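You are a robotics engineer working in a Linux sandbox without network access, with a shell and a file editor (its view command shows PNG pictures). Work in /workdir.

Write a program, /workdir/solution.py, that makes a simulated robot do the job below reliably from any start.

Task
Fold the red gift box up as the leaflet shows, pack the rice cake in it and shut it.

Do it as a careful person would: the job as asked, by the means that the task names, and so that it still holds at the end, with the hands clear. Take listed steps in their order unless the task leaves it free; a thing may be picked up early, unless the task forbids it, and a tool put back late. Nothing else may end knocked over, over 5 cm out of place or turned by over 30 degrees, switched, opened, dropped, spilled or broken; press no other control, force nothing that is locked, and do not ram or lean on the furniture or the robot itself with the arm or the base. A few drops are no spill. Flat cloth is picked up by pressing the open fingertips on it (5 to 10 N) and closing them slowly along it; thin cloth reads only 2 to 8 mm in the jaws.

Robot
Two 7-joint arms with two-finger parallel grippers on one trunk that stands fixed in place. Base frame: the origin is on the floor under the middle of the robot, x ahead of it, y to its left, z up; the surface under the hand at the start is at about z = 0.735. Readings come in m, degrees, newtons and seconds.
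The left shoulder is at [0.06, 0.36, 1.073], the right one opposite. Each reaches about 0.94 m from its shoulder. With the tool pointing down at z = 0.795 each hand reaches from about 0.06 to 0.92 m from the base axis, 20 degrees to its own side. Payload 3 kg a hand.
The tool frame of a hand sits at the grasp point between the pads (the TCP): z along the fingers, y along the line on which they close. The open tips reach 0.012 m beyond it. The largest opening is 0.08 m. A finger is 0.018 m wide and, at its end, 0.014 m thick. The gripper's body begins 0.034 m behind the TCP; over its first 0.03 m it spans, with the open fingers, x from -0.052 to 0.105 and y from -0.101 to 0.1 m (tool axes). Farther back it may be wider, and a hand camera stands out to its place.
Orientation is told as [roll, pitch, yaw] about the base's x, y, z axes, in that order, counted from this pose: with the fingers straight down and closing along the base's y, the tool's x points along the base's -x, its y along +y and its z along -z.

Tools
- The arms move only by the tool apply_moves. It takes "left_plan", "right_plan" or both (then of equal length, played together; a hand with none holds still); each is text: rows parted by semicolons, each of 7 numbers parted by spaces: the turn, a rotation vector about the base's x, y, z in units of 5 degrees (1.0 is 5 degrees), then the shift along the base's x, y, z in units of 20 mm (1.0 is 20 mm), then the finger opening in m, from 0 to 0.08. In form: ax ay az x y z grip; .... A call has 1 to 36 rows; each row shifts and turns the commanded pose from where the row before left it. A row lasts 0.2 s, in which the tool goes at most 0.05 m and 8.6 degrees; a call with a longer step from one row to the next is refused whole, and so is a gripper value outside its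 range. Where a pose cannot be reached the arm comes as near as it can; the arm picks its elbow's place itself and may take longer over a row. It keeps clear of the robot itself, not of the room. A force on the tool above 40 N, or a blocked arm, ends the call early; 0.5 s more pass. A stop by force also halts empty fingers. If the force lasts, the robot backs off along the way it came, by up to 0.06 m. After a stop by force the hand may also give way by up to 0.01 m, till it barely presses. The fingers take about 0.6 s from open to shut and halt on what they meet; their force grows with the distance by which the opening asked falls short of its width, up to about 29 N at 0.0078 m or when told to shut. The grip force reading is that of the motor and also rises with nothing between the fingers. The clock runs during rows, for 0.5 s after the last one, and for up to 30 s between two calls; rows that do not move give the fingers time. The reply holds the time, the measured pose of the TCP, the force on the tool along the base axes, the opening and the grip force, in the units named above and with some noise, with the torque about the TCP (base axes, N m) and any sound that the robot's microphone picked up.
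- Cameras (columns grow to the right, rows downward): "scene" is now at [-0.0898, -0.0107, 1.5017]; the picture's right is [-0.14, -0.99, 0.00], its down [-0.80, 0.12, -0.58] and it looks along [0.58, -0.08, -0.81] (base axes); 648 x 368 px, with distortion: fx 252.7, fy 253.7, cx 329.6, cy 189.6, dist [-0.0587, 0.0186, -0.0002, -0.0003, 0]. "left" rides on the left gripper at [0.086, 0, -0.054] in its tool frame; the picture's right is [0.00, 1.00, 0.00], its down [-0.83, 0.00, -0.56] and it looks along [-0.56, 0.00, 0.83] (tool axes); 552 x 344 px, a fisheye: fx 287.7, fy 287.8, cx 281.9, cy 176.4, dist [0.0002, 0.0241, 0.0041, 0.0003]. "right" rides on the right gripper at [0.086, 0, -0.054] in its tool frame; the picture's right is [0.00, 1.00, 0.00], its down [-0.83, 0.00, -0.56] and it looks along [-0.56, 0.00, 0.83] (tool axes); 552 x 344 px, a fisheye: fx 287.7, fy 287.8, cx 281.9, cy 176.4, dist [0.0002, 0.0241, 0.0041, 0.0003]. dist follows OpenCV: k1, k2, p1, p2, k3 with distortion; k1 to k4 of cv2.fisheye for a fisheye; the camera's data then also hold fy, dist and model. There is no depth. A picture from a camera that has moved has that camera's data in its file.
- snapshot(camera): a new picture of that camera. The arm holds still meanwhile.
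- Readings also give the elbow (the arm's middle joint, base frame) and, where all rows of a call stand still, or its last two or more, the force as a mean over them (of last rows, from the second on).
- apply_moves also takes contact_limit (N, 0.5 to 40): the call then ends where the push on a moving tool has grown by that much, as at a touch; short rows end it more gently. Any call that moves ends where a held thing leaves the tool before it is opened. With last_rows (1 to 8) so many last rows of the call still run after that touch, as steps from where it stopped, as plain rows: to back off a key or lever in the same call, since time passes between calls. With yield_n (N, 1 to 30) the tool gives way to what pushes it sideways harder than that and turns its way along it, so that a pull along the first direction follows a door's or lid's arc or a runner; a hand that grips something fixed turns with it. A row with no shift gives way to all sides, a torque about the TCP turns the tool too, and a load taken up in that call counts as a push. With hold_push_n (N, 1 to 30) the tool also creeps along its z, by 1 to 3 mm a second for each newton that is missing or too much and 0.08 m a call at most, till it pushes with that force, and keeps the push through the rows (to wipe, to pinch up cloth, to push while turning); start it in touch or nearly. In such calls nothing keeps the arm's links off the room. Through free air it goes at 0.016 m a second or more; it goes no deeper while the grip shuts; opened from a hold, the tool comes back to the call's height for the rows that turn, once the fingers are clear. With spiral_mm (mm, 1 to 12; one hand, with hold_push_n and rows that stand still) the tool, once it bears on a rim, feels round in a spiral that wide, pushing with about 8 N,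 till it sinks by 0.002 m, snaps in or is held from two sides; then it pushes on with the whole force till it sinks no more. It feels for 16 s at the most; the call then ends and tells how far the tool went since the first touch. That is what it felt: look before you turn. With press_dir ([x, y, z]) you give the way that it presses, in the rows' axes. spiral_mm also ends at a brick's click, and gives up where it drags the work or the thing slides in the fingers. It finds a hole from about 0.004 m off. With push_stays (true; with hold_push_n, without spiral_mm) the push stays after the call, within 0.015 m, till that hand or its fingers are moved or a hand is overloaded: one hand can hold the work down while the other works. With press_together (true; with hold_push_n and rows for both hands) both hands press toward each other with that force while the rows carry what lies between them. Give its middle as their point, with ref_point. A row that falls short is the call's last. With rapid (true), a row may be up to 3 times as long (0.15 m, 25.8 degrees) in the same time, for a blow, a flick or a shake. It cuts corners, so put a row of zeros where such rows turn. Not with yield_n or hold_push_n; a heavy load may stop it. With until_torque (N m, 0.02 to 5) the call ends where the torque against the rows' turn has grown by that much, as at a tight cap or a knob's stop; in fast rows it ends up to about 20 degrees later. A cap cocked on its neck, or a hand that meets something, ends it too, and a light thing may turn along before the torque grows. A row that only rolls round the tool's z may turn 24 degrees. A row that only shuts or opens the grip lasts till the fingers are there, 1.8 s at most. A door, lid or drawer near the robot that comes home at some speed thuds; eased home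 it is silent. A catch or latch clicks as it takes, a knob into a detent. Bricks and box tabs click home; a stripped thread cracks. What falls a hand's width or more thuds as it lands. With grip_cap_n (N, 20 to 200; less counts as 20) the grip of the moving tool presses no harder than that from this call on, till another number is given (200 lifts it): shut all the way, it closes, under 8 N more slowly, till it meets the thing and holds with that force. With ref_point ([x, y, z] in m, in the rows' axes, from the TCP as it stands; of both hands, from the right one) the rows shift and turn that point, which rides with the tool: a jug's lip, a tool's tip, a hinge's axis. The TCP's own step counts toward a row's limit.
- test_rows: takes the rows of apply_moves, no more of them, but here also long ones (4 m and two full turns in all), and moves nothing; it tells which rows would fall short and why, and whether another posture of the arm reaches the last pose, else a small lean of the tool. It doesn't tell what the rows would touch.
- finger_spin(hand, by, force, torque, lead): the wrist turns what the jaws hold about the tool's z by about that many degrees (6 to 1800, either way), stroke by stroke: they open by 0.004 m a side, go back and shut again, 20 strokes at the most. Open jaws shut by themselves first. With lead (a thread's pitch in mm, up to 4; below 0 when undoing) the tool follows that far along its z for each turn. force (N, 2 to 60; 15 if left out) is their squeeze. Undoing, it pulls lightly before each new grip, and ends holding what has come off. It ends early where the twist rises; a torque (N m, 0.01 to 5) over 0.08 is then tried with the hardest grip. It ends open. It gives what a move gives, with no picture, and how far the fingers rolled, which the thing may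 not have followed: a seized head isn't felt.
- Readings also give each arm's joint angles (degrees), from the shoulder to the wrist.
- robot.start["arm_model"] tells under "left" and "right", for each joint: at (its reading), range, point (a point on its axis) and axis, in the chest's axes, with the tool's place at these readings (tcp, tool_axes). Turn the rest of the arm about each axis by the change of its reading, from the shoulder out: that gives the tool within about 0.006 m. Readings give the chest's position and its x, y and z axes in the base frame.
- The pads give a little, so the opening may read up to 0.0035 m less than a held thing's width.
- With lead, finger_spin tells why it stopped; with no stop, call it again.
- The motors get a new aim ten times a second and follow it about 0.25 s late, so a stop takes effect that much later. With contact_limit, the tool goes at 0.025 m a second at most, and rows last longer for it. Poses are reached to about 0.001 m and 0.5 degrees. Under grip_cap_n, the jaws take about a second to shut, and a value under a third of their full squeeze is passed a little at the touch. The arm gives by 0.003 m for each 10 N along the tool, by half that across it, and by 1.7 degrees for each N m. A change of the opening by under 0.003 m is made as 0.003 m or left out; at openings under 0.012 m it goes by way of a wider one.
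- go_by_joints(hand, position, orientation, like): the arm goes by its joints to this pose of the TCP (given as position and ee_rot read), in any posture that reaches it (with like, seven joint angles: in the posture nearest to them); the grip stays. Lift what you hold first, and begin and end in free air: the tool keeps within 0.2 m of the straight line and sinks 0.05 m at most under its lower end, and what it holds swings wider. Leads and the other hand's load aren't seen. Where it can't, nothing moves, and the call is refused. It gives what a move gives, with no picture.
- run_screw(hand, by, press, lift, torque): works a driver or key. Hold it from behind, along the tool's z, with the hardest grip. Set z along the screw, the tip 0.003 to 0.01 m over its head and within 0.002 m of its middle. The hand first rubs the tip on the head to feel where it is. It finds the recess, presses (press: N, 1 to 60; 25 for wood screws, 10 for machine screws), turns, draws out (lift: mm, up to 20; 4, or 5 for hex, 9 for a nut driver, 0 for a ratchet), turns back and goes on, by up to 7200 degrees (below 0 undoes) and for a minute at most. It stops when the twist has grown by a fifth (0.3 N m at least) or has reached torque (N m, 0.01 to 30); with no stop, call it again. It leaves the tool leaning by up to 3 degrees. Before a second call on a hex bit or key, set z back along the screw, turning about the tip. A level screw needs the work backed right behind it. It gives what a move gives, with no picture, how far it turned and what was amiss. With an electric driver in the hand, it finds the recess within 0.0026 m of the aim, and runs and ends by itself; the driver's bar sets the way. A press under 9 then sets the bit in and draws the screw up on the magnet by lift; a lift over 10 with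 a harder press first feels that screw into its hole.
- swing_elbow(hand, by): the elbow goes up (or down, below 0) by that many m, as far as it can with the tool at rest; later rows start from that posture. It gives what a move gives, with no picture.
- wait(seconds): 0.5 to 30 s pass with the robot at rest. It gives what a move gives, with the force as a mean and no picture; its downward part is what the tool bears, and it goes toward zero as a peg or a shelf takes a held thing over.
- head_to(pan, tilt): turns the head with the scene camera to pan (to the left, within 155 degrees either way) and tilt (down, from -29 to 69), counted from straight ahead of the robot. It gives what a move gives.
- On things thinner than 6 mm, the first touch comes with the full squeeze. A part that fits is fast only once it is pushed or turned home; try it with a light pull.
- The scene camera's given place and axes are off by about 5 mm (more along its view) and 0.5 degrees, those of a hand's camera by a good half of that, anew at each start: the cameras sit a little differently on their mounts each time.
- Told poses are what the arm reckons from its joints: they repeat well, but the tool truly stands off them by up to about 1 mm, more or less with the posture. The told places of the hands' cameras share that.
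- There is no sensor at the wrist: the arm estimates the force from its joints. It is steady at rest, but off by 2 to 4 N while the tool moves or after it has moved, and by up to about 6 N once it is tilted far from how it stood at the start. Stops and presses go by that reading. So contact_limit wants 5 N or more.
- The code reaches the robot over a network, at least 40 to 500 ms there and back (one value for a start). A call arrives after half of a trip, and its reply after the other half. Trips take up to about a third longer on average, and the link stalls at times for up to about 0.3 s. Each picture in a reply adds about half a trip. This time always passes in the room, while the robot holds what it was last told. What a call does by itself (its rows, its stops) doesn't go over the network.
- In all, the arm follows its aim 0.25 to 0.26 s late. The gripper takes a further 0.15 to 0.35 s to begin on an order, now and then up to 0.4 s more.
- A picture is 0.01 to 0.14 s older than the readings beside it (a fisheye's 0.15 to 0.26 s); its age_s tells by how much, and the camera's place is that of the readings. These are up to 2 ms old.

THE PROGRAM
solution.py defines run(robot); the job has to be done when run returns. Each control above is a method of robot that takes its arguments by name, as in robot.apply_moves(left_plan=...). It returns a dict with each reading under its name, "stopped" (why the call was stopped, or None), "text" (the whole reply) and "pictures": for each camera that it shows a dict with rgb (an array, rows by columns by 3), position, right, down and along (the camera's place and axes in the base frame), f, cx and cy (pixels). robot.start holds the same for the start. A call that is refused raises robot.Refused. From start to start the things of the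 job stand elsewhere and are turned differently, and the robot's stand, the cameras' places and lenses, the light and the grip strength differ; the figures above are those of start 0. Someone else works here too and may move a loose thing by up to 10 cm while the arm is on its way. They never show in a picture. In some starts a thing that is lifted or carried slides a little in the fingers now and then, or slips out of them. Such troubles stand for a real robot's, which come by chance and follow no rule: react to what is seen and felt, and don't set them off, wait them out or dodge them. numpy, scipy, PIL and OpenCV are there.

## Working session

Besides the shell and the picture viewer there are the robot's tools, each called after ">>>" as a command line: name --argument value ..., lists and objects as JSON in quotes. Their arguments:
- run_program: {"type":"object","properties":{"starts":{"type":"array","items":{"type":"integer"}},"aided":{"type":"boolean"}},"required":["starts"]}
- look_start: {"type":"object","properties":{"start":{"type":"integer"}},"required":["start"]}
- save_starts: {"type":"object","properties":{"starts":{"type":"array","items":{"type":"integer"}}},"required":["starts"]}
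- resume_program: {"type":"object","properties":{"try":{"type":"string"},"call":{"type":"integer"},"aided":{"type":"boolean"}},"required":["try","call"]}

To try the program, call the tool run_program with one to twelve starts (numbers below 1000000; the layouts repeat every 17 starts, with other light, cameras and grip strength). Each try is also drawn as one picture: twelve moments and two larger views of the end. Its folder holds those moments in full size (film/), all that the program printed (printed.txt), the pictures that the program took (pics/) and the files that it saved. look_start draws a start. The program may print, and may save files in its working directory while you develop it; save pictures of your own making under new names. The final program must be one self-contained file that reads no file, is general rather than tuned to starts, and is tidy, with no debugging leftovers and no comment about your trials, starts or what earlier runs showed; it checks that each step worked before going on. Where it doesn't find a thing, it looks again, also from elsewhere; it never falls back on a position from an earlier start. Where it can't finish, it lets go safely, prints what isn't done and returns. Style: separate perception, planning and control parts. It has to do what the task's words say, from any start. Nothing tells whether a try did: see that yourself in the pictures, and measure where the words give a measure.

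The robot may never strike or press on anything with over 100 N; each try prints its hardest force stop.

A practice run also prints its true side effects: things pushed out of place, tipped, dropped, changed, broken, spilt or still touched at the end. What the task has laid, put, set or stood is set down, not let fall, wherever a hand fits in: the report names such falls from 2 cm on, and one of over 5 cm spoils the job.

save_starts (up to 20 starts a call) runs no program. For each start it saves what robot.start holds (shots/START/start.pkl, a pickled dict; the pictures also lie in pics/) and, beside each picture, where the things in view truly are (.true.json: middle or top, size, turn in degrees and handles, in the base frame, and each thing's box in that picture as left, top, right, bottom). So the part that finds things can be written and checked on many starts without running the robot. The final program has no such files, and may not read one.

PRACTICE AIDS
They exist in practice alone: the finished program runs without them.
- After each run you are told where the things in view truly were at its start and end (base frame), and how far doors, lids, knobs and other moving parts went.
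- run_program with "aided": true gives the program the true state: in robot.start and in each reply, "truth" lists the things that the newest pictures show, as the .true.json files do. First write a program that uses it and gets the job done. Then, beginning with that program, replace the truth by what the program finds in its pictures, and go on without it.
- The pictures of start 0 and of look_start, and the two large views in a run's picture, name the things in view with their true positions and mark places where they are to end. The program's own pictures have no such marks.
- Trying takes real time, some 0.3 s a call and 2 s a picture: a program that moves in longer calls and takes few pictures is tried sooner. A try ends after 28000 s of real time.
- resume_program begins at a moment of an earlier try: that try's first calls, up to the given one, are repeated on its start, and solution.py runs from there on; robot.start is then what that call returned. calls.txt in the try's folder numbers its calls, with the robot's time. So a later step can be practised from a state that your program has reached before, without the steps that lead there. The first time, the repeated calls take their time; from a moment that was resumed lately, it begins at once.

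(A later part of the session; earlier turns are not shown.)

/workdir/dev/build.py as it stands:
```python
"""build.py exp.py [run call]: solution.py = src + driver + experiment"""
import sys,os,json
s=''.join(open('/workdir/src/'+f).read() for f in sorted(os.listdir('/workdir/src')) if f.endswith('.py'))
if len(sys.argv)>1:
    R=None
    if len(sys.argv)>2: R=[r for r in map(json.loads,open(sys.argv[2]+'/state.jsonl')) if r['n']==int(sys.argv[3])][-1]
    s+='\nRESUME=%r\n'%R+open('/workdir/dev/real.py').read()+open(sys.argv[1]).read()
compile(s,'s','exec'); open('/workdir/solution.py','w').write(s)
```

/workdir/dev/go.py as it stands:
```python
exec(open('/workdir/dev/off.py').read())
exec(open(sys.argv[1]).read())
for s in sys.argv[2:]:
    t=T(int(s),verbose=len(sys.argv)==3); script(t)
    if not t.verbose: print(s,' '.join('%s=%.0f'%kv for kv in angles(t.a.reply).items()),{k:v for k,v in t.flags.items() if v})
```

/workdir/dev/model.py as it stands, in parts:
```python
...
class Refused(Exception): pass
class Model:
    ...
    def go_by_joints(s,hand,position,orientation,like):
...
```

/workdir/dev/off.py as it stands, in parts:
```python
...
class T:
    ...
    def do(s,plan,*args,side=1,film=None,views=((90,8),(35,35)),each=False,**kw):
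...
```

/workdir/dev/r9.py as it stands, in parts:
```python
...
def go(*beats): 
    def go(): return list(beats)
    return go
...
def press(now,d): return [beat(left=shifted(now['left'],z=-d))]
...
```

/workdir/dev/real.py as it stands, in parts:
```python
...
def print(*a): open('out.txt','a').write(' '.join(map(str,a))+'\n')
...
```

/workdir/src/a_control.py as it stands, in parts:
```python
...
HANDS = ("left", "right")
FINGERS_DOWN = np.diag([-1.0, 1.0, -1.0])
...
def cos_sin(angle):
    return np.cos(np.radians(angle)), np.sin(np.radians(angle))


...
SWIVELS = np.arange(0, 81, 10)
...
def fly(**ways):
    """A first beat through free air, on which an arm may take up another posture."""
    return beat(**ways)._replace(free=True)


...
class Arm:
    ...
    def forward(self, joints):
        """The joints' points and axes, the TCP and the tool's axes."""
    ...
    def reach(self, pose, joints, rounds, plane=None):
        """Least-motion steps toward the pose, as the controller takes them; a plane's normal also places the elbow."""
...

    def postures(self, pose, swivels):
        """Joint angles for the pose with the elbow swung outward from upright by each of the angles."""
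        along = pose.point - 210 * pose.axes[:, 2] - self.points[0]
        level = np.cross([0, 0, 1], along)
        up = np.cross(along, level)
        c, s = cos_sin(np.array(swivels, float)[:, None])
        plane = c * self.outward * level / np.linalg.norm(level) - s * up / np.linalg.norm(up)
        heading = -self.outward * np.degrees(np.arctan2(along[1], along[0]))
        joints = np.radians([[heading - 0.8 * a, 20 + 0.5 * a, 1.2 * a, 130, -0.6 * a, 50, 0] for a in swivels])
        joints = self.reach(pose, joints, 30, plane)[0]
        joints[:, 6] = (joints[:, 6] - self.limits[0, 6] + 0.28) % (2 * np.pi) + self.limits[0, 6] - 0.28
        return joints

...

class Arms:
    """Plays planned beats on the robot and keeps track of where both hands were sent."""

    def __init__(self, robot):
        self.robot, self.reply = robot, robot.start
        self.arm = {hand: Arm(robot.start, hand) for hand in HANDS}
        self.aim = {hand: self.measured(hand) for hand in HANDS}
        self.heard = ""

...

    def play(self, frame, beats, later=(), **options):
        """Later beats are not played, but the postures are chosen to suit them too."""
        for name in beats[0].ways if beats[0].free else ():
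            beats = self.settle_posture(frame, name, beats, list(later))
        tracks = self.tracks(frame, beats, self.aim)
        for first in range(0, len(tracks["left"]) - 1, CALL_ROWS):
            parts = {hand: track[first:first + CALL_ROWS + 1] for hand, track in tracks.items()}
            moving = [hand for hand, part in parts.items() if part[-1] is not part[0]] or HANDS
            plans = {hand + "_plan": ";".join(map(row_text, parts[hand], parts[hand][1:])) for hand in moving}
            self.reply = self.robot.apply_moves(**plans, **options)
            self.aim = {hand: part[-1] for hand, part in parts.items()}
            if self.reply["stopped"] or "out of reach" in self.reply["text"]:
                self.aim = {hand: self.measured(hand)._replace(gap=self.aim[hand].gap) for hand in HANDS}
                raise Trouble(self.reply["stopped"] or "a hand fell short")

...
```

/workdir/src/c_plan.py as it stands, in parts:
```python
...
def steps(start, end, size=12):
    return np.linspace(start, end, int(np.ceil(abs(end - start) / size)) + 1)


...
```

```bash
cd /workdir; sed -n '/swing_lid/,$p' runs/032_start5/out.txt | cut -c1-250 | sed 's/lfe=.. lbe=.. //; s/rfe=.. rbe=.. //'; for s in 8 12; do echo == $s; sed -n '/swing_lid/,$p' runs/032_start$s/out.txt | cut -c1-290| sed 's/lfe=.. lbe=.. //'; done
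```

```text
48 swing_lid.0 t=121 d[-8.  7.] y0 t1 | F=56 B=72 Lid=8 lo=47 ro=44 | l[-1. -1. -1.] g44 r[-1.  0. 11.] g3 
52 bar_side.4 t=129 d[6. 0.] y-4 t1 | F=87 B=72 Lid=8 lo=90 lt=21 li=14 rw=-3 ro=36 | l[-7.  3.  3.] g0 r[ 0. -2. 10.] g3 
53 bar_side.5 t=130 d[7. 0.] y-3 t0 | F=90 B=73 Lid=7 lo=90 lt=47 li=13 rw=-4 ro=36 | l[-4. -2.  7.] g0 r[ 0. -0. 11.] g3 
54 bar_side.7 t=132 d[8. 0.] y-4 t0 | F=90 B=73 Lid=7 lo=91 lt=86 li=5 rw=-4 ro=32 | l[-6. 12. 17.] g0 r[ 0. -1. 11.] g3 
57 let_go_lid.1 t=133 d[ 0. -1.] y0 t0 | F=89 B=72 lo=90 lt=87 li=4 ro=32 | l[-1.  5. 14.] g0 r[-2.  1. -1.] g40 
61 roll_side.0 t=139 d[ 1. -2.] y0 t0 | F=89 B=72 lo=90 lt=89 li=3 ro=32 | l[-1.  4. 14.] g0 r[-2.  0.  1.] g64 HOP
62 roll_side.1 t=141 d[ 1. -1.] y1 t0 | F=89 B=72 lo=90 lt=89 ro=87 rt=4 ri=3 | l[-1.  4. 13.] g0 r[ 0. -1. -0.] g64 
63 roll_side.2 t=144 d[ 2. -1.] y1 t0 | F=89 B=71 lo=90 lt=90 ro=90 rt=85 ri=11 | l[-0.  3. 13.] g0 r[-2. -2.  1.] g64 
64 roll_side.4 t=145 d[ 2. -1.] y1 t0 | F=89 B=71 lo=90 lt=90 ro=88 rt=92 ri=50 | l[-0.  2. 13.] g0 r[-1.  1.  0.] g48 
65 latch_side.4 t=148 d[ 1. -2.] y1 t0 | F=89 B=71 lo=90 lt=91 ro=90 rt=83 ri=97 | l[-0.  2. 14.] g0 r[-0. -4.  1.] g10 heard: click
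66 leave_side.1 t=150 d[ 1. -2.] y1 t0 | F=89 B=71 lo=90 lt=91 ro=90 rt=84 ri=96 | l[ 1.  1. 12.] g0 r[-1. -1. -1.] g30 
70 take_lid.2 t=158 d[-3. -2.] y-1 t0 | F=90 B=71 Lid=8 lo=90 lt=90 rw=-26 ro=90 rt=84 ri=96 | l[-3.  4. 16.] g0 r[ 3. -6.  9.] g4 HOP
71 lift_bar.1 t=160 d[-9. -1.] y0 t0 | F=90 B=72 Lid=5 lo=47 lt=53 rw=-24 ro=90 rt=84 ri=96 | l[-0. -1. -0.] g0 r[ 1. -2.  9.] g3 
74 roll_side.2 t=167 d[1. 1.] y-1 t0 | F=90 B=72 Lid=5 lo=82 lt=90 li=11 rw=-24 ro=90 rt=84 ri=96 | l[-0. -1.  0.] g64 r[ 1. -1. 11.] g3 
75 roll_side.4 t=168 d[1. 2.] y-1 t0 | F=90 B=72 Lid=5 lo=89 lt=91 li=50 rw=-24 ro=90 rt=84 ri=96 | l[-1. -0.  1.] g48 r[ 1.  1. 12.] g3 
76 latch_side.4 t=171 d[-0.  2.] y-1 t0 | F=90 B=72 Lid=6 lo=90 lt=80 li=100 rw=-24 ro=90 rt=84 ri=96 | l[-2.  6.  3.] g10 r[-1. -1. 10.] g3 heard: click
80 set_gap.0 t=173 d[0. 0.] y0 t0 | F=90 B=72 Lid=6 lo=90 lt=80 li=100 rw=-24 ro=90 rt=84 ri=96 | l[-1.  4.  2.] g9 r[-0. -1. 10.] g3 
81 set_lid.0 t=175 d[-3. -1.] y-1 t0 | F=90 B=71 Lid=-39 lo=90 lt=80 li=100 rw=-24 ro=90 rt=84 ri=96 | l[-7.  4.  4.] g9 r[ 4. -6.  4.] g3 
82 set_lid.1 t=176 d[-3. -0.] y-1 t0 | F=90 B=73 Lid=-15 lo=90 lt=80 li=100 rw=-24 ro=90 rt=84 ri=96 | l[-7.  5.  3.] g9 r[ 4. -3.  5.] g3 
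83 leave_side.1 t=178 d[-6.  0.] y0 t0 | F=90 B=73 Lid=-15 lo=90 lt=80 li=99 rw=-24 ro=90 rt=84 ri=96 | l[-1.  1. -0.] g30 r[-1. -0.  4.] g3 
87 take_cake.5 t=188 d[ 249. -227.] y73 t1 | F=90 B=73 Lid=-14 lo=90 lt=80 li=99 rw=-23 ro=90 rt=84 ri=96 | l[ 1. -0. -4.] g35 r[-1. -2.  4.] g3 
89 lay_cake.2 t=192 d[-3.  1.] y0 t0 | F=89 B=71 Lid=-14 lo=90 lt=80 li=99 rw=-23 ro=90 rt=84 ri=96 | l[ 3. -0.  0.] g35 r[-1.  1.  4.] g3 
90 lay_cake.3 t=193 d[-9.  0.] y0 t1 | F=88 B=66 Lid=-9 lo=90 lt=80 li=99 rw=-22 ro=90 rt=84 ri=96 | l[4. 1. 3.] g52 r[-4.  0. -1.] g3 
91 lay_cake.5 t=196 d[-7.  0.] y0 t0 | F=89 B=65 Lid=-8 lo=90 lt=80 li=99 rw=-23 ro=90 rt=84 ri=96 | l[-1. -1.  0.] g60 r[-2.  2. -1.] g3 
94 press.0 t=197 d[0. 0.] y0 t0 | F=89 B=66 Lid=-9 lo=90 lt=80 li=99 rw=-23 ro=90 rt=84 ri=96 | l[ 1. -0.  1.] g60 r[-1.  1.  3.] g3 
95 set_lid.1 t=199 d[-18.  -0.] y1 t1 | F=89 B=73 Lid=16 lo=90 lt=80 li=99 rw=-20 ro=90 rt=84 ri=96 | l[-1.  0.  1.] g60 r[-1.  0. -2.] g3 
96 press.0 t=200 d[-18.  -0.] y1 t2 | F=89 B=73 Lid=16 lo=90 lt=80 li=99 rw=-19 ro=90 rt=84 ri=96 | l[-1.  1.  1.] g60 r[-2.  3. -1.] g3 
97 fold_wing.5 t=206 d[0. 0.] y0 t1 | F=89 B=73 Lid=16 lw=68 lo=90 lt=80 li=99 rw=-19 ro=90 rt=84 ri=96 | l[-0.  0.  0.] g60 r[-2. -0. -1.] g3 
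98 fold_tuck.3 t=212 d[-1. -2.] y2 t1 | F=89 B=73 Lid=17 T=116 lw=68 lo=90 lt=80 li=99 rw=-17 ro=90 rt=84 ri=96 | l[-1. -0.  2.] g76 r[-3.  1. -5.] g3 
99 fold_tuck.4 t=213 d[-1. -1.] y2 t1 | F=89 B=73 Lid=17 T=94 lw=68 lo=90 lt=80 li=99 rw=-17 ro=90 rt=84 ri=96 | l[ 1. -1.  1.] g76 r[-4.  2. -3.] g3 
102 let_go_lid.1 t=214 d[-10.   5.] y-7 t0 | F=89 B=73 T=58 lw=68 lo=90 lt=80 li=99 rw=-9 ro=90 rt=84 ri=96 | l[0. 0. 0.] g76 r[-1.  2. -1.] g40 
104 fold_wing.5 t=225 d[-47.  28.] y-16 t0 | F=89 B=73 T=58 lw=68 lo=90 lt=80 li=99 rw=-7 ro=90 rt=84 ri=96 | l[ 0. -0. -1.] g76 r[-2.  1.  0.] g60 
107 go.0 t=226 d[0. 0.] y0 t0 | F=89 B=73 T=58 lw=68 lo=90 lt=80 li=99 rw=-7 ro=90 rt=84 ri=96 | l[-1. -0.  0.] g76 r[-3.  1. -2.] g60 
108 lower_lid.0 t=230 d[-19.  -1.] y1 t0 | F=89 B=73 Lid=3 T=59 lw=68 lo=90 lt=80 li=99 rw=-7 ro=90 rt=84 ri=96 | l[ 0.  0. -0.] g76 r[-2.  1. -1.] g60 
110 lower_lid.0 t=232 d[-19.  -1.] y1 t0 | F=89 B=73 Lid=11 T=70 lw=68 lo=90 lt=80 li=99 rw=-7 ro=90 rt=84 ri=96 | l[ 2. -0.  2.] g76 r[-1.  1. -1.] g60 
112 lower_lid.0 t=233 d[-23.  -4.] y4 t0 | F=89 B=73 Lid=16 T=84 lw=68 lo=90 lt=80 li=99 rw=-7 ro=90 rt=84 ri=96 | l[ 1. -2.  2.] g76 r[-2.  1. -1.] g60 
114 lower_lid.0 t=235 d[-24.  -4.] y5 t1 | F=89 B=73 Lid=20 T=90 lw=68 lo=90 lt=80 li=99 rw=-7 ro=90 rt=84 ri=96 | l[ 2.  3. 24.] g77 r[-2.  0. -0.] g60 
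== 8
42 swing_lid.0 t=122 d[-8.  4.] y0 t1 | F=57 B=72 Lid=8 lo=46 rfe=70 rbe=70 ro=44 | l[1. 2. 1.] g44 r[5. 0. 9.] g3 
46 bar_side.4 t=130 d[9. 0.] y-3 t1 | F=84 B=75 Lid=6 lo=91 lt=17 li=13 rfe=70 rbe=70 rw=-3 ro=36 | l[-7.  6.  5.] g0 r[ 5. -4. 11.] g3 
47 bar_side.5 t=131 d[10.  0.] y-3 t0 | F=84 B=76 Lid=5 lo=90 lt=45 li=12 rfe=70 rbe=70 rw=-3 ro=34 | l[-4.  2.  5.] g0 r[ 6. -1. 13.] g3 
48 bar_side.7 t=134 d[12. -1.] y-3 t0 | F=90 B=76 Lid=5 lo=90 lt=69 li=17 rfe=72 rbe=70 ro=10 | l[-3. -1.  4.] g10 r[ 5. -2.  1.] g3  TROUBLE stopped in row 6 (left hand): the force on the tool passed its limit at 40 N (the readings are from after the stop); the commanded pos
== 12
40 swing_lid.0 t=114 d[-11.  10.] y0 t1 | F=58 B=53 Lid=8 lo=47 rfe=73 rbe=69 ro=40 | l[ 2. -2. -1.] g44 r[ 3. -0. 13.] g3 
44 bar_side.4 t=121 d[5. 0.] y-4 t1 | F=91 B=76 Lid=8 lo=90 lt=21 li=13 rfe=73 rbe=69 rw=-3 ro=40 | l[-5.  2.  3.] g0 r[ 2. -2. 10.] g3 
45 bar_side.5 t=122 d[7. 0.] y-4 t0 | F=92 B=77 Lid=6 lo=90 lt=46 li=13 rfe=73 rbe=69 rw=-3 ro=40 | l[-2. -2.  6.] g0 r[ 2. -1. 12.] g3 
46 bar_side.7 t=124 d[7. 0.] y-4 t0 | F=90 B=78 Lid=6 lo=91 lt=74 li=16 rfe=73 rbe=69 rw=-4 ro=40 | l[-5. 10. 21.] g0 r[ 3. -3. 11.] g3 
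49 let_go_lid.1 t=126 d[ 1. -2.] y0 t0 | F=90 B=78 lo=90 lt=75 li=15 rfe=73 rbe=69 ro=40 | l[-3.  6. 19.] g0 r[-3. -1.  0.] g40 
53 roll_side.0 t=131 d[ 2. -2.] y0 t0 | F=90 B=79 lo=90 lt=77 li=13 rfe=83 rbe=69 ro=36 | l[-2.  4. 19.] g0 r[1. 0. 0.] g64 HOP
54 roll_side.1 t=133 d[ 2. -2.] y1 t0 | F=90 B=79 lo=90 lt=78 li=12 rfe=89 rbe=89 ro=88 rt=3 ri=3 | l[-1.  2. 19.] g0 r[-1. -1. -2.] g64 
55 roll_side.2 t=136 d[ 2. -2.] y1 t0 | F=90 B=79 lo=90 lt=79 li=12 rfe=90 rbe=90 ro=90 rt=79 ri=16 | l[-1.  1. 18.] g0 r[-0. -1.  1.] g64 
56 roll_side.4 t=138 d[ 2. -2.] y1 t0 | F=89 B=80 lo=90 lt=80 li=10 rfe=90 rbe=90 ro=90 rt=80 ri=61 | l[-1. -1. 17.] g0 r[-0.  1. -0.] g48 
57 latch_side.4 t=140 d[ 3. -2.] y1 t0 | F=89 B=80 lo=90 lt=81 li=9 rfe=90 rbe=90 ro=90 rt=76 ri=104 | l[-1.  2. 17.] g0 r[-1. -8.  5.] g10 
58 leave_side.1 t=142 d[ 2. -2.] y0 t0 | F=89 B=80 lo=90 lt=83 li=8 rfe=89 rbe=89 ro=90 rt=76 ri=103 | l[ 0.  1. 16.] g0 r[ 0.  1. -0.] g30 
62 take_lid.2 t=149 d[ 3. -2.] y0 t0 | F=89 B=81 lo=90 lt=83 li=8 rfe=89 rbe=89 ro=90 rt=76 ri=103 | l[ 2. -1.  3.] g0 r[-1.  0. -0.] g50 HOP TROUBLE stopped in row 7 (right hand): the force on the tool passed its limit at 40 N (the readings are from after the stop); the comm
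```

```bash
cd /workdir
cat runs/032_start16/calls.txt | cut -c1-300; grep -h HOP runs/032_start{5,8,12}/out.txt | awk '{print $2,$3}' | tr '\n' ' '; cat > dev/x.py <<'E'
import json
def script(t):
    R=[json.loads(l) for l in open('runs/032_start16/log.jsonl')]
    for r in R: print(r['call'],r['left_position'],r['left_joint angles'],r['right_position'],r['right_joint angles'])
    g=t.r.go_by_joints
    def gj(**k):
        A=t.a.arm[k['hand']]; q0=t.r.q[k['hand']]; q1=np.radians(k['like']); P=A.forward(np.linspace(q0,q1,9))[2]
        print(k['hand'],np.degrees(q0),np.degrees(q1),P.T); return g(**k)
    t.r.go_by_joints=gj; t.do(slide_forward,40)
E
python3 dev/go.py dev/x.py 16
```

```text
1 1.5 s apply_moves
slide_forward.4 t=11 ease_back_crease.7 t=28 hold_side_flap.2 t=39 fold_ear.5 t=69 raise_side.6 t=79 take_lid.2 t=86 fold_ear.5 t=99 fold_ear.5 t=110 roll_side.0 t=139 take_lid.2 t=158 slide_forward.4 t=11 ease_back_crease.7 t=28 raise_side.6 t=78 fold_ear.5 t=98 raise_side.6 t=120 slide_forward.4 t=11 ease_back_crease.7 t=28 fold_ear.5 t=90 raise_side.6 t=112 roll_side.0 t=131 take_lid.2 t=149 apply_moves [0.5447, 0.3035, 1.0377] [3.0, -8.0, 3.6, 133.0, 0.6, 54.9, 6.1] [0.4751, -0.2458, 1.0587] [8.4, -19.5, 6.6, 141.2, 2.6, 58.2, 13.3]
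left [  3.  -8.   4. 133.   1.  55.   6.] [-43.  48.  77. 108. -63.  62. -30.] [[ 544.  554.  562.  570.  578.  591.  609.  634.  666.]
 [ 304.  289.  270.  247.  220.  191.  164.  144.  138.]
 [1038. 1001.  965.  935.  915.  907.  914.  940.  984.]]
right [  7. -20.   5. 142.   2.  58.  10.] [-58.  48.  78. 111. -61.  58. -48.] [[ 476.  498.  517.  535.  555.  578.  607.  644.  687.]
 [-272. -279. -280. -276. -266. -253. -242. -241. -261.]
 [1059. 1023.  986.  951.  924.  910.  913.  937.  984.]]
slide_forward t=14 d[-40.   0.] y0.0 t0 |  | HOPl=1 HOPr=1 Ltip-/board=7 Ltip-/lw=2 Rtip+/board=7 Rtip+/rw=2
```

```bash
cd /workdir && cat > dev/r10.py <<'E'
def script(t):
    def rd(h,tag):
        r=t.r.last; A=t.a.arm[h]; q=np.radians([r[h+'_joint angles']]); P=A.forward(q)[0][0]
        lv=np.cross([0,0,1],P[4]-P[0]); up=np.cross(P[4]-P[0],lv); e=P[3]-P[0]
        print(tag,h,'t=%.1f'%r['time_s'],np.array(r[h+'_position'])*1000,r[h+'_ee_rot'],'elbow',np.array(r[h+'_elbow'])*1000,P[3],'sw %.0f'%np.degrees(np.arctan2(A.outward*e@lv/np.linalg.norm(lv),e@up/np.linalg.norm(up))),np.degrees(q[0]),t.r.notes[-1:])
    for h in HANDS:
        rd(h,'start'); A=t.a.arm[h]; p=t.a.aim[h]; q=A.postures(p,[20])[0]
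        t.r.go_by_joints(hand=h,position=list(p.point/1000),orientation=list(Rotation.from_matrix(p.axes@FINGERS_DOWN).as_euler('xyz',degrees=True)),like=list(np.degrees(q))); rd(h,'hop20')
        for by in (-0.08,-0.1,0.15) if h=='left' else (-0.2,0.05):
            t.r.swing_elbow(hand=h,by=by); rd(h,'swing %g'%by)
E
python3 dev/build.py dev/r10.py
```

```text
(no output)
```

>>> run_program --starts '[16]' --aided true

```text
start 16: the program ran to its end; ended at 16 s after 7 calls; force stops 0; side effects: none; picture: runs/033_start16/film.png
truly, at the start (base frame, m): red gift box middle [0.476, -0.072, 0.745], turned -87.0 degrees; rice cake middle [0.621, 0.244, 0.761], turned -33.0 degrees; red gift box inside top [0.48, -0.071, 0.747], turned -87.0 degrees; red gift box right wall top middle [0.484, -0.232, 0.745], turned to -0.0 degrees (shut 90.0, open 0.0); red gift box right inner wall middle [0.485, -0.264, 0.745], turned to -0.0 degrees (shut 90.0, open 0.0); red gift box right outer wall middle [0.482, -0.199, 0.745], turned to -0.0 degrees (shut 90.0, open 0.0); red gift box right front ear middle [0.407, -0.19, 0.745], turned to -0.0 degrees (shut 90.0, open 0.0); red gift box right back ear middle [0.556, -0.183, 0.745], turned to 0.0 degrees (shut 90.0, open 0.0); red gift box left inner wall middle [0.467, 0.121, 0.745], turned to -0.0 degrees (shut 90.0, open 0.0); red gift box right lid wing middle [0.631, -0.173, 0.745], turned to 0.0 degrees (shut 90.0, open 0.0); red gift box front wall middle [0.4, -0.075, 0.745], turned to 0.0 degrees (shut 90.0, open 0.0); red gift box back wall middle [0.552, -0.068, 0.745], turned to -0.0 degrees (shut 90.0, open 0.0); red gift box left wall top middle [0.469, 0.089, 0.745],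 turned to -0.0 degrees (shut 90.0, open 0.0); red gift box left back ear middle [0.545, 0.047, 0.745], turned to 0.0 degrees (shut 90.0, open 0.0); red gift box left outer wall middle [0.47, 0.056, 0.745], turned to -0.0 degrees (shut 90.0, open 0.0); red gift box lid middle [0.626, -0.064, 0.745], turned to -0.0 degrees (shut 90.0, open 0.0)
truly, at the end (base frame, m): red gift box middle [0.476, -0.072, 0.745], turned -87.0 degrees; rice cake middle [0.621, 0.244, 0.761], turned -33.0 degrees; red gift box inside top [0.48, -0.071, 0.747], turned -87.0 degrees; red gift box right wall top middle [0.484, -0.232, 0.745], turned to -0.0 degrees (shut 90.0, open 0.0); red gift box right inner wall middle [0.485, -0.264, 0.745], turned to -0.0 degrees (shut 90.0, open 0.0); red gift box right outer wall middle [0.482, -0.199, 0.745], turned to -0.0 degrees (shut 90.0, open 0.0); red gift box right front ear middle [0.407, -0.19, 0.745], turned to -0.0 degrees (shut 90.0, open 0.0); red gift box right back ear middle [0.556, -0.183, 0.745], turned to 0.0 degrees (shut 90.0, open 0.0); red gift box left inner wall middle [0.467, 0.121, 0.745], turned to -0.0 degrees (shut 90.0, open 0.0); red gift box right lid wing middle [0.631, -0.173, 0.745], turned to 0.0 degrees (shut 90.0, open 0.0); red gift box front wall middle [0.4, -0.075, 0.745], turned to 0.0 degrees (shut 90.0, open 0.0); red gift box back wall middle [0.552, -0.068, 0.745], turned to -0.0 degrees (shut 90.0, open 0.0); red gift box left wall top middle [0.469, 0.089, 0.745], turned to -0.0 degrees (shut 90.0, open 0.0); red gift box left back ear middle [0.545, 0.047, 0.745], turned to 0.0 degrees (shut 90.0, open 0.0); red gift box left outer wall middle [0.47, 0.056, 0.745], turned to -0.0 degrees (shut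 90.0, open 0.0); red gift box lid middle [0.626, -0.064, 0.745], turned to -0.0 degrees (shut 90.0, open 0.0)
truly, parts that move: red gift box right wall top turns from 90 (shut) to 0 (open) degrees: -0 at the start, -0 to -0 on the way, -0 at the end; red gift box right inner wall turns from 90 (shut) to 0 (open) degrees: -0 at the start, -0 to -0 on the way, -0 at the end; red gift box right outer wall turns from 90 (shut) to 0 (open) degrees: -0 at the start, -0 to -0 on the way, -0 at the end; red gift box right front ear turns from 90 (shut) to 0 (open) degrees: -0 at the start, -0 to -0 on the way, -0 at the end; red gift box right back ear turns from 90 (shut) to 0 (open) degrees: 0 at the start, 0 to 0 on the way, 0 at the end; red gift box left inner wall turns from 90 (shut) to 0 (open) degrees: -0 at the start, -0 to -0 on the way, -0 at the end; red gift box right lid wing turns from 90 (shut) to 0 (open) degrees: 0 at the start, 0 to 0 on the way, 0 at the end; red gift box front wall turns from 90 (shut) to 0 (open) degrees: 0 at the start, 0 to 0 on the way, 0 at the end
```

```bash
cd /workdir && cut -c1-330 runs/033_start16/out.txt
```

```text
start left t=0.0 [ 545.  304. 1038.] [0.0, -0.1, -0.1] elbow [  97.  353. 1397.] [  97.  353. 1398.] sw -1 [  3.  -8.   4. 133.   1.  55.   6.] []
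hop20 left t=4.0 [ 545.  304. 1038.] [-0.1, 0.1, -0.2] elbow [ 117.  468. 1376.] [ 117.  468. 1376.] sw 23 [-101.   23.  111.  132.  -25.   59.   25.] ['HOP']
swing -0.08 left t=5.4 [ 545.  304. 1037.] [-0.1, 0.1, -0.2] elbow [ 154.  575. 1300.] [ 154.  576. 1300.] sw 51 [-86.  48. 104. 129. -48.  74.  42.] ['HOP']
swing -0.1 left t=6.8 [ 545.  304. 1038.] [-0.1, 0.1, -0.2] elbow [ 197.  629. 1197.] [ 196.  630. 1197.] sw 77 [-78.  71. 107. 127. -65.  92.  52.] ['HOP']
swing 0.15 left t=8.4 [ 545.  304. 1038.] [-0.2, 0.1, -0.2] elbow [ 135.  530. 1342.] [ 135.  530. 1342.] sw 38 [-92.  36. 105. 130. -38.  66.  35.] ['HOP']
start right t=8.4 [ 475. -246. 1059.] [0.0, 0.0, 0.0] elbow [  31. -355. 1398.] [  31. -355. 1398.] sw -3 [  8. -20.   7. 141.   3.  58.  13.] ['HOP']
hop20 right t=13.0 [ 475. -246. 1058.] [-0.1, 0.0, 0.2] elbow [  74. -481. 1376.] [  74. -480. 1376.] sw 24 [-113.   29.  132.  140.  -24.   63.   34.] ['HOP']
swing -0.2 right t=14.9 [ 475. -246. 1059.] [0.0, 0.0, 0.1] elbow [ 211. -632. 1172.] [ 211. -632. 1172.] sw 84 [-75.  78. 115. 135. -64.  99.  65.] ['HOP']
swing 0.05 right t=16.0 [ 475. -246. 1059.] [0.0, 0.1, 0.1] elbow [ 184. -623. 1221.] [ 184. -623. 1221.] sw 73 [-80.  68. 114. 136. -58.  90.  61.] ['HOP']
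```

```bash
cd /workdir
cat dev/kin.py; python3 - <<'E'
s=open('/workdir/src/a_control.py').read()
i=s.index('    def postures(self'); j=s.index('class Arms:')
s=s[:i]+'''    def swivel_axes(self, wrist):
        """The outward and upward directions across the line from the shoulder to the wrist."""
        along = wrist - self.points[0]
        level = np.cross([0, 0, 1], along)
        up = np.cross(along, level)
        return self.outward * level / np.linalg.norm(level, axis=-1, keepdims=True), up / np.linalg.norm(up, axis=-1, keepdims=True)

    def swivel(self, joints):
        """How far the elbow is swung outward from upright."""
        points = self.forward(joints)[0]
        out, up = (((points[:, 3] - points[:, 0]) * axis).sum(1) for axis in self.swivel_axes(points[:, 4]))
        return np.degrees(np.arctan2(out, up))

    def swung(self, pose, joints, swivel):
        """The posture with the tool still at the pose and the elbow swung to that angle."""
        for angle in steps(self.swivel(joints)[0], swivel):
            out, up = self.swivel_axes(self.forward(joints)[0][:, 4])
            c, s = cos_sin(angle)
            joints = self.reach(pose, joints, 5, c * out - s * up)[0]
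        return joints

    def elbow_out(self, pose):
        """A posture for the pose from which the elbow can be swung without passing over the shoulder."""
        heading = -self.outward * np.degrees(np.arctan2(*(pose.point - self.points[0])[1::-1]))
        joints = self.reach(pose, np.radians([[heading - 60, 45, 80, 130, -45, 65, 0]]), 30)[0]
        joints = self.swung(pose, joints, SWIVELS[0])
        joints[:, 6] = (joints[:, 6] - self.limits[0, 6]) % (2 * np.pi) + self.limits[0, 6]
        return joints

    def ease(self, joints, poses):
        """How well each posture follows the poses. From 1 on, it is clear of limits and wrist flips and keeps the elbow out."""
        low, high = self.limits.copy()
        low[5], worst = 0, np.full(len(joints), np.inf)
        for pose in poses:
            before, (joints, error) = joints, self.reach(pose, joints, 3)
            worst = np.min([worst, np.degrees(np.minimum(joints - low, high - joints)).min(1) / 10, 3 - error / 0.004,
                            3.2 - np.degrees(np.abs(joints - before)).max(1) / 10, self.swivel(joints) / 12], axis=0)
        return worst


'''+s[j:]
i=s.index('    def play(self')
s=s[:i]+'''    def play(self, frame, beats, later=(), **options):
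        """Later beats are not played, but the elbows are placed to suit them too."""
        tracks = self.tracks(frame, beats + list(later), self.aim)
        awkward = [hand for hand in HANDS if self.ease(hand, tracks[hand]) < (1 if beats[0].free else 0.4)]
        if awkward and beats[0].free and len(beats) > 1:
            self.play(frame, beats[:1])
            return self.play(frame, [fly(), *beats[1:]][1:], later, **options)
        self.send(self.tracks(frame, beats, self.aim), options)
'''
open('/tmp/a_new.py','w').write(s)
E
```

```text
import numpy as np, pickle
from scipy.spatial.transform import Rotation as Rot
D=pickle.load(open('/workdir/shots/1/start.pkl','rb'))
CH=np.array(D['chest position'])
class Arm:
    def __init__(s,h):
        m=D['arm_model'][h]; s.h=h
        s.at=np.radians(m['at']); s.rng=np.radians(m['range']); s.pt=np.array(m['point'])+CH
        s.ax=np.array(m['axis']); s.ax/=np.linalg.norm(s.ax,axis=1)[:,None]
        s.tcp=np.array(m['tcp'])+CH; s.Rt=np.array(m['tool_axes']).T
    def fk(s,q):
        R=np.eye(3);t=np.zeros(3);P=[];A=[]
        for i in range(7):
            P.append(R@s.pt[i]+t);A.append(R@s.ax[i])
            a=s.ax[i];d=q[i]-s.at[i];K=np.array([[0,-a[2],a[1]],[a[2],0,-a[0]],[-a[1],a[0],0]])
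            Ri=np.eye(3)+np.sin(d)*K+(1-np.cos(d))*K@K
            t=R@(s.pt[i]-Ri@s.pt[i])+t;R=R@Ri
        return R@s.tcp+t,R@s.Rt,np.array(P),np.array(A)
    def ik(s,p,R,q,it=60):
        q=q.copy()
        for _ in range(it):
            pp,RR,P,A=s.fk(q)
            e=np.r_[p-pp,0.3*Rot.from_matrix(R@RR.T).as_rotvec()]
            if np.linalg.norm(e)<1e-5: break
            J=np.vstack([np.cross(A,pp-P).T,0.3*A.T])
            dq=J.T@np.linalg.solve(J@J.T+1e-5*np.eye(6),e)
            q=np.clip(q+dq*min(1,0.2/np.abs(dq).max()),s.rng[:,0],s.rng[:,1])
        return q,np.linalg.norm(e)
if __name__=='__main__':
    np.set_printoptions(precision=0,suppress=True,linewidth=200)
    R0=np.diag([-1.,1,-1]);a=Arm('right')
    ry=lambda d:Rot.from_euler('y',d,degrees=True).as_matrix()
    rz=lambda d:Rot.from_euler('z',d,degrees=True).as_matrix()
    for p in [(0.33,-0.11,0.76),(0.27,-0.25,0.76),(0.42,-0.2,0.76)]:
        q,_=a.ik(np.array(p),rz(90)@R0,a.at)
        print(p)
        for t in range(0,61,15):
            q,e=a.ik(np.array(p),ry(-t)@rz(90)@R0,q);print('  ',t,np.degrees(q),round(e,4))
```

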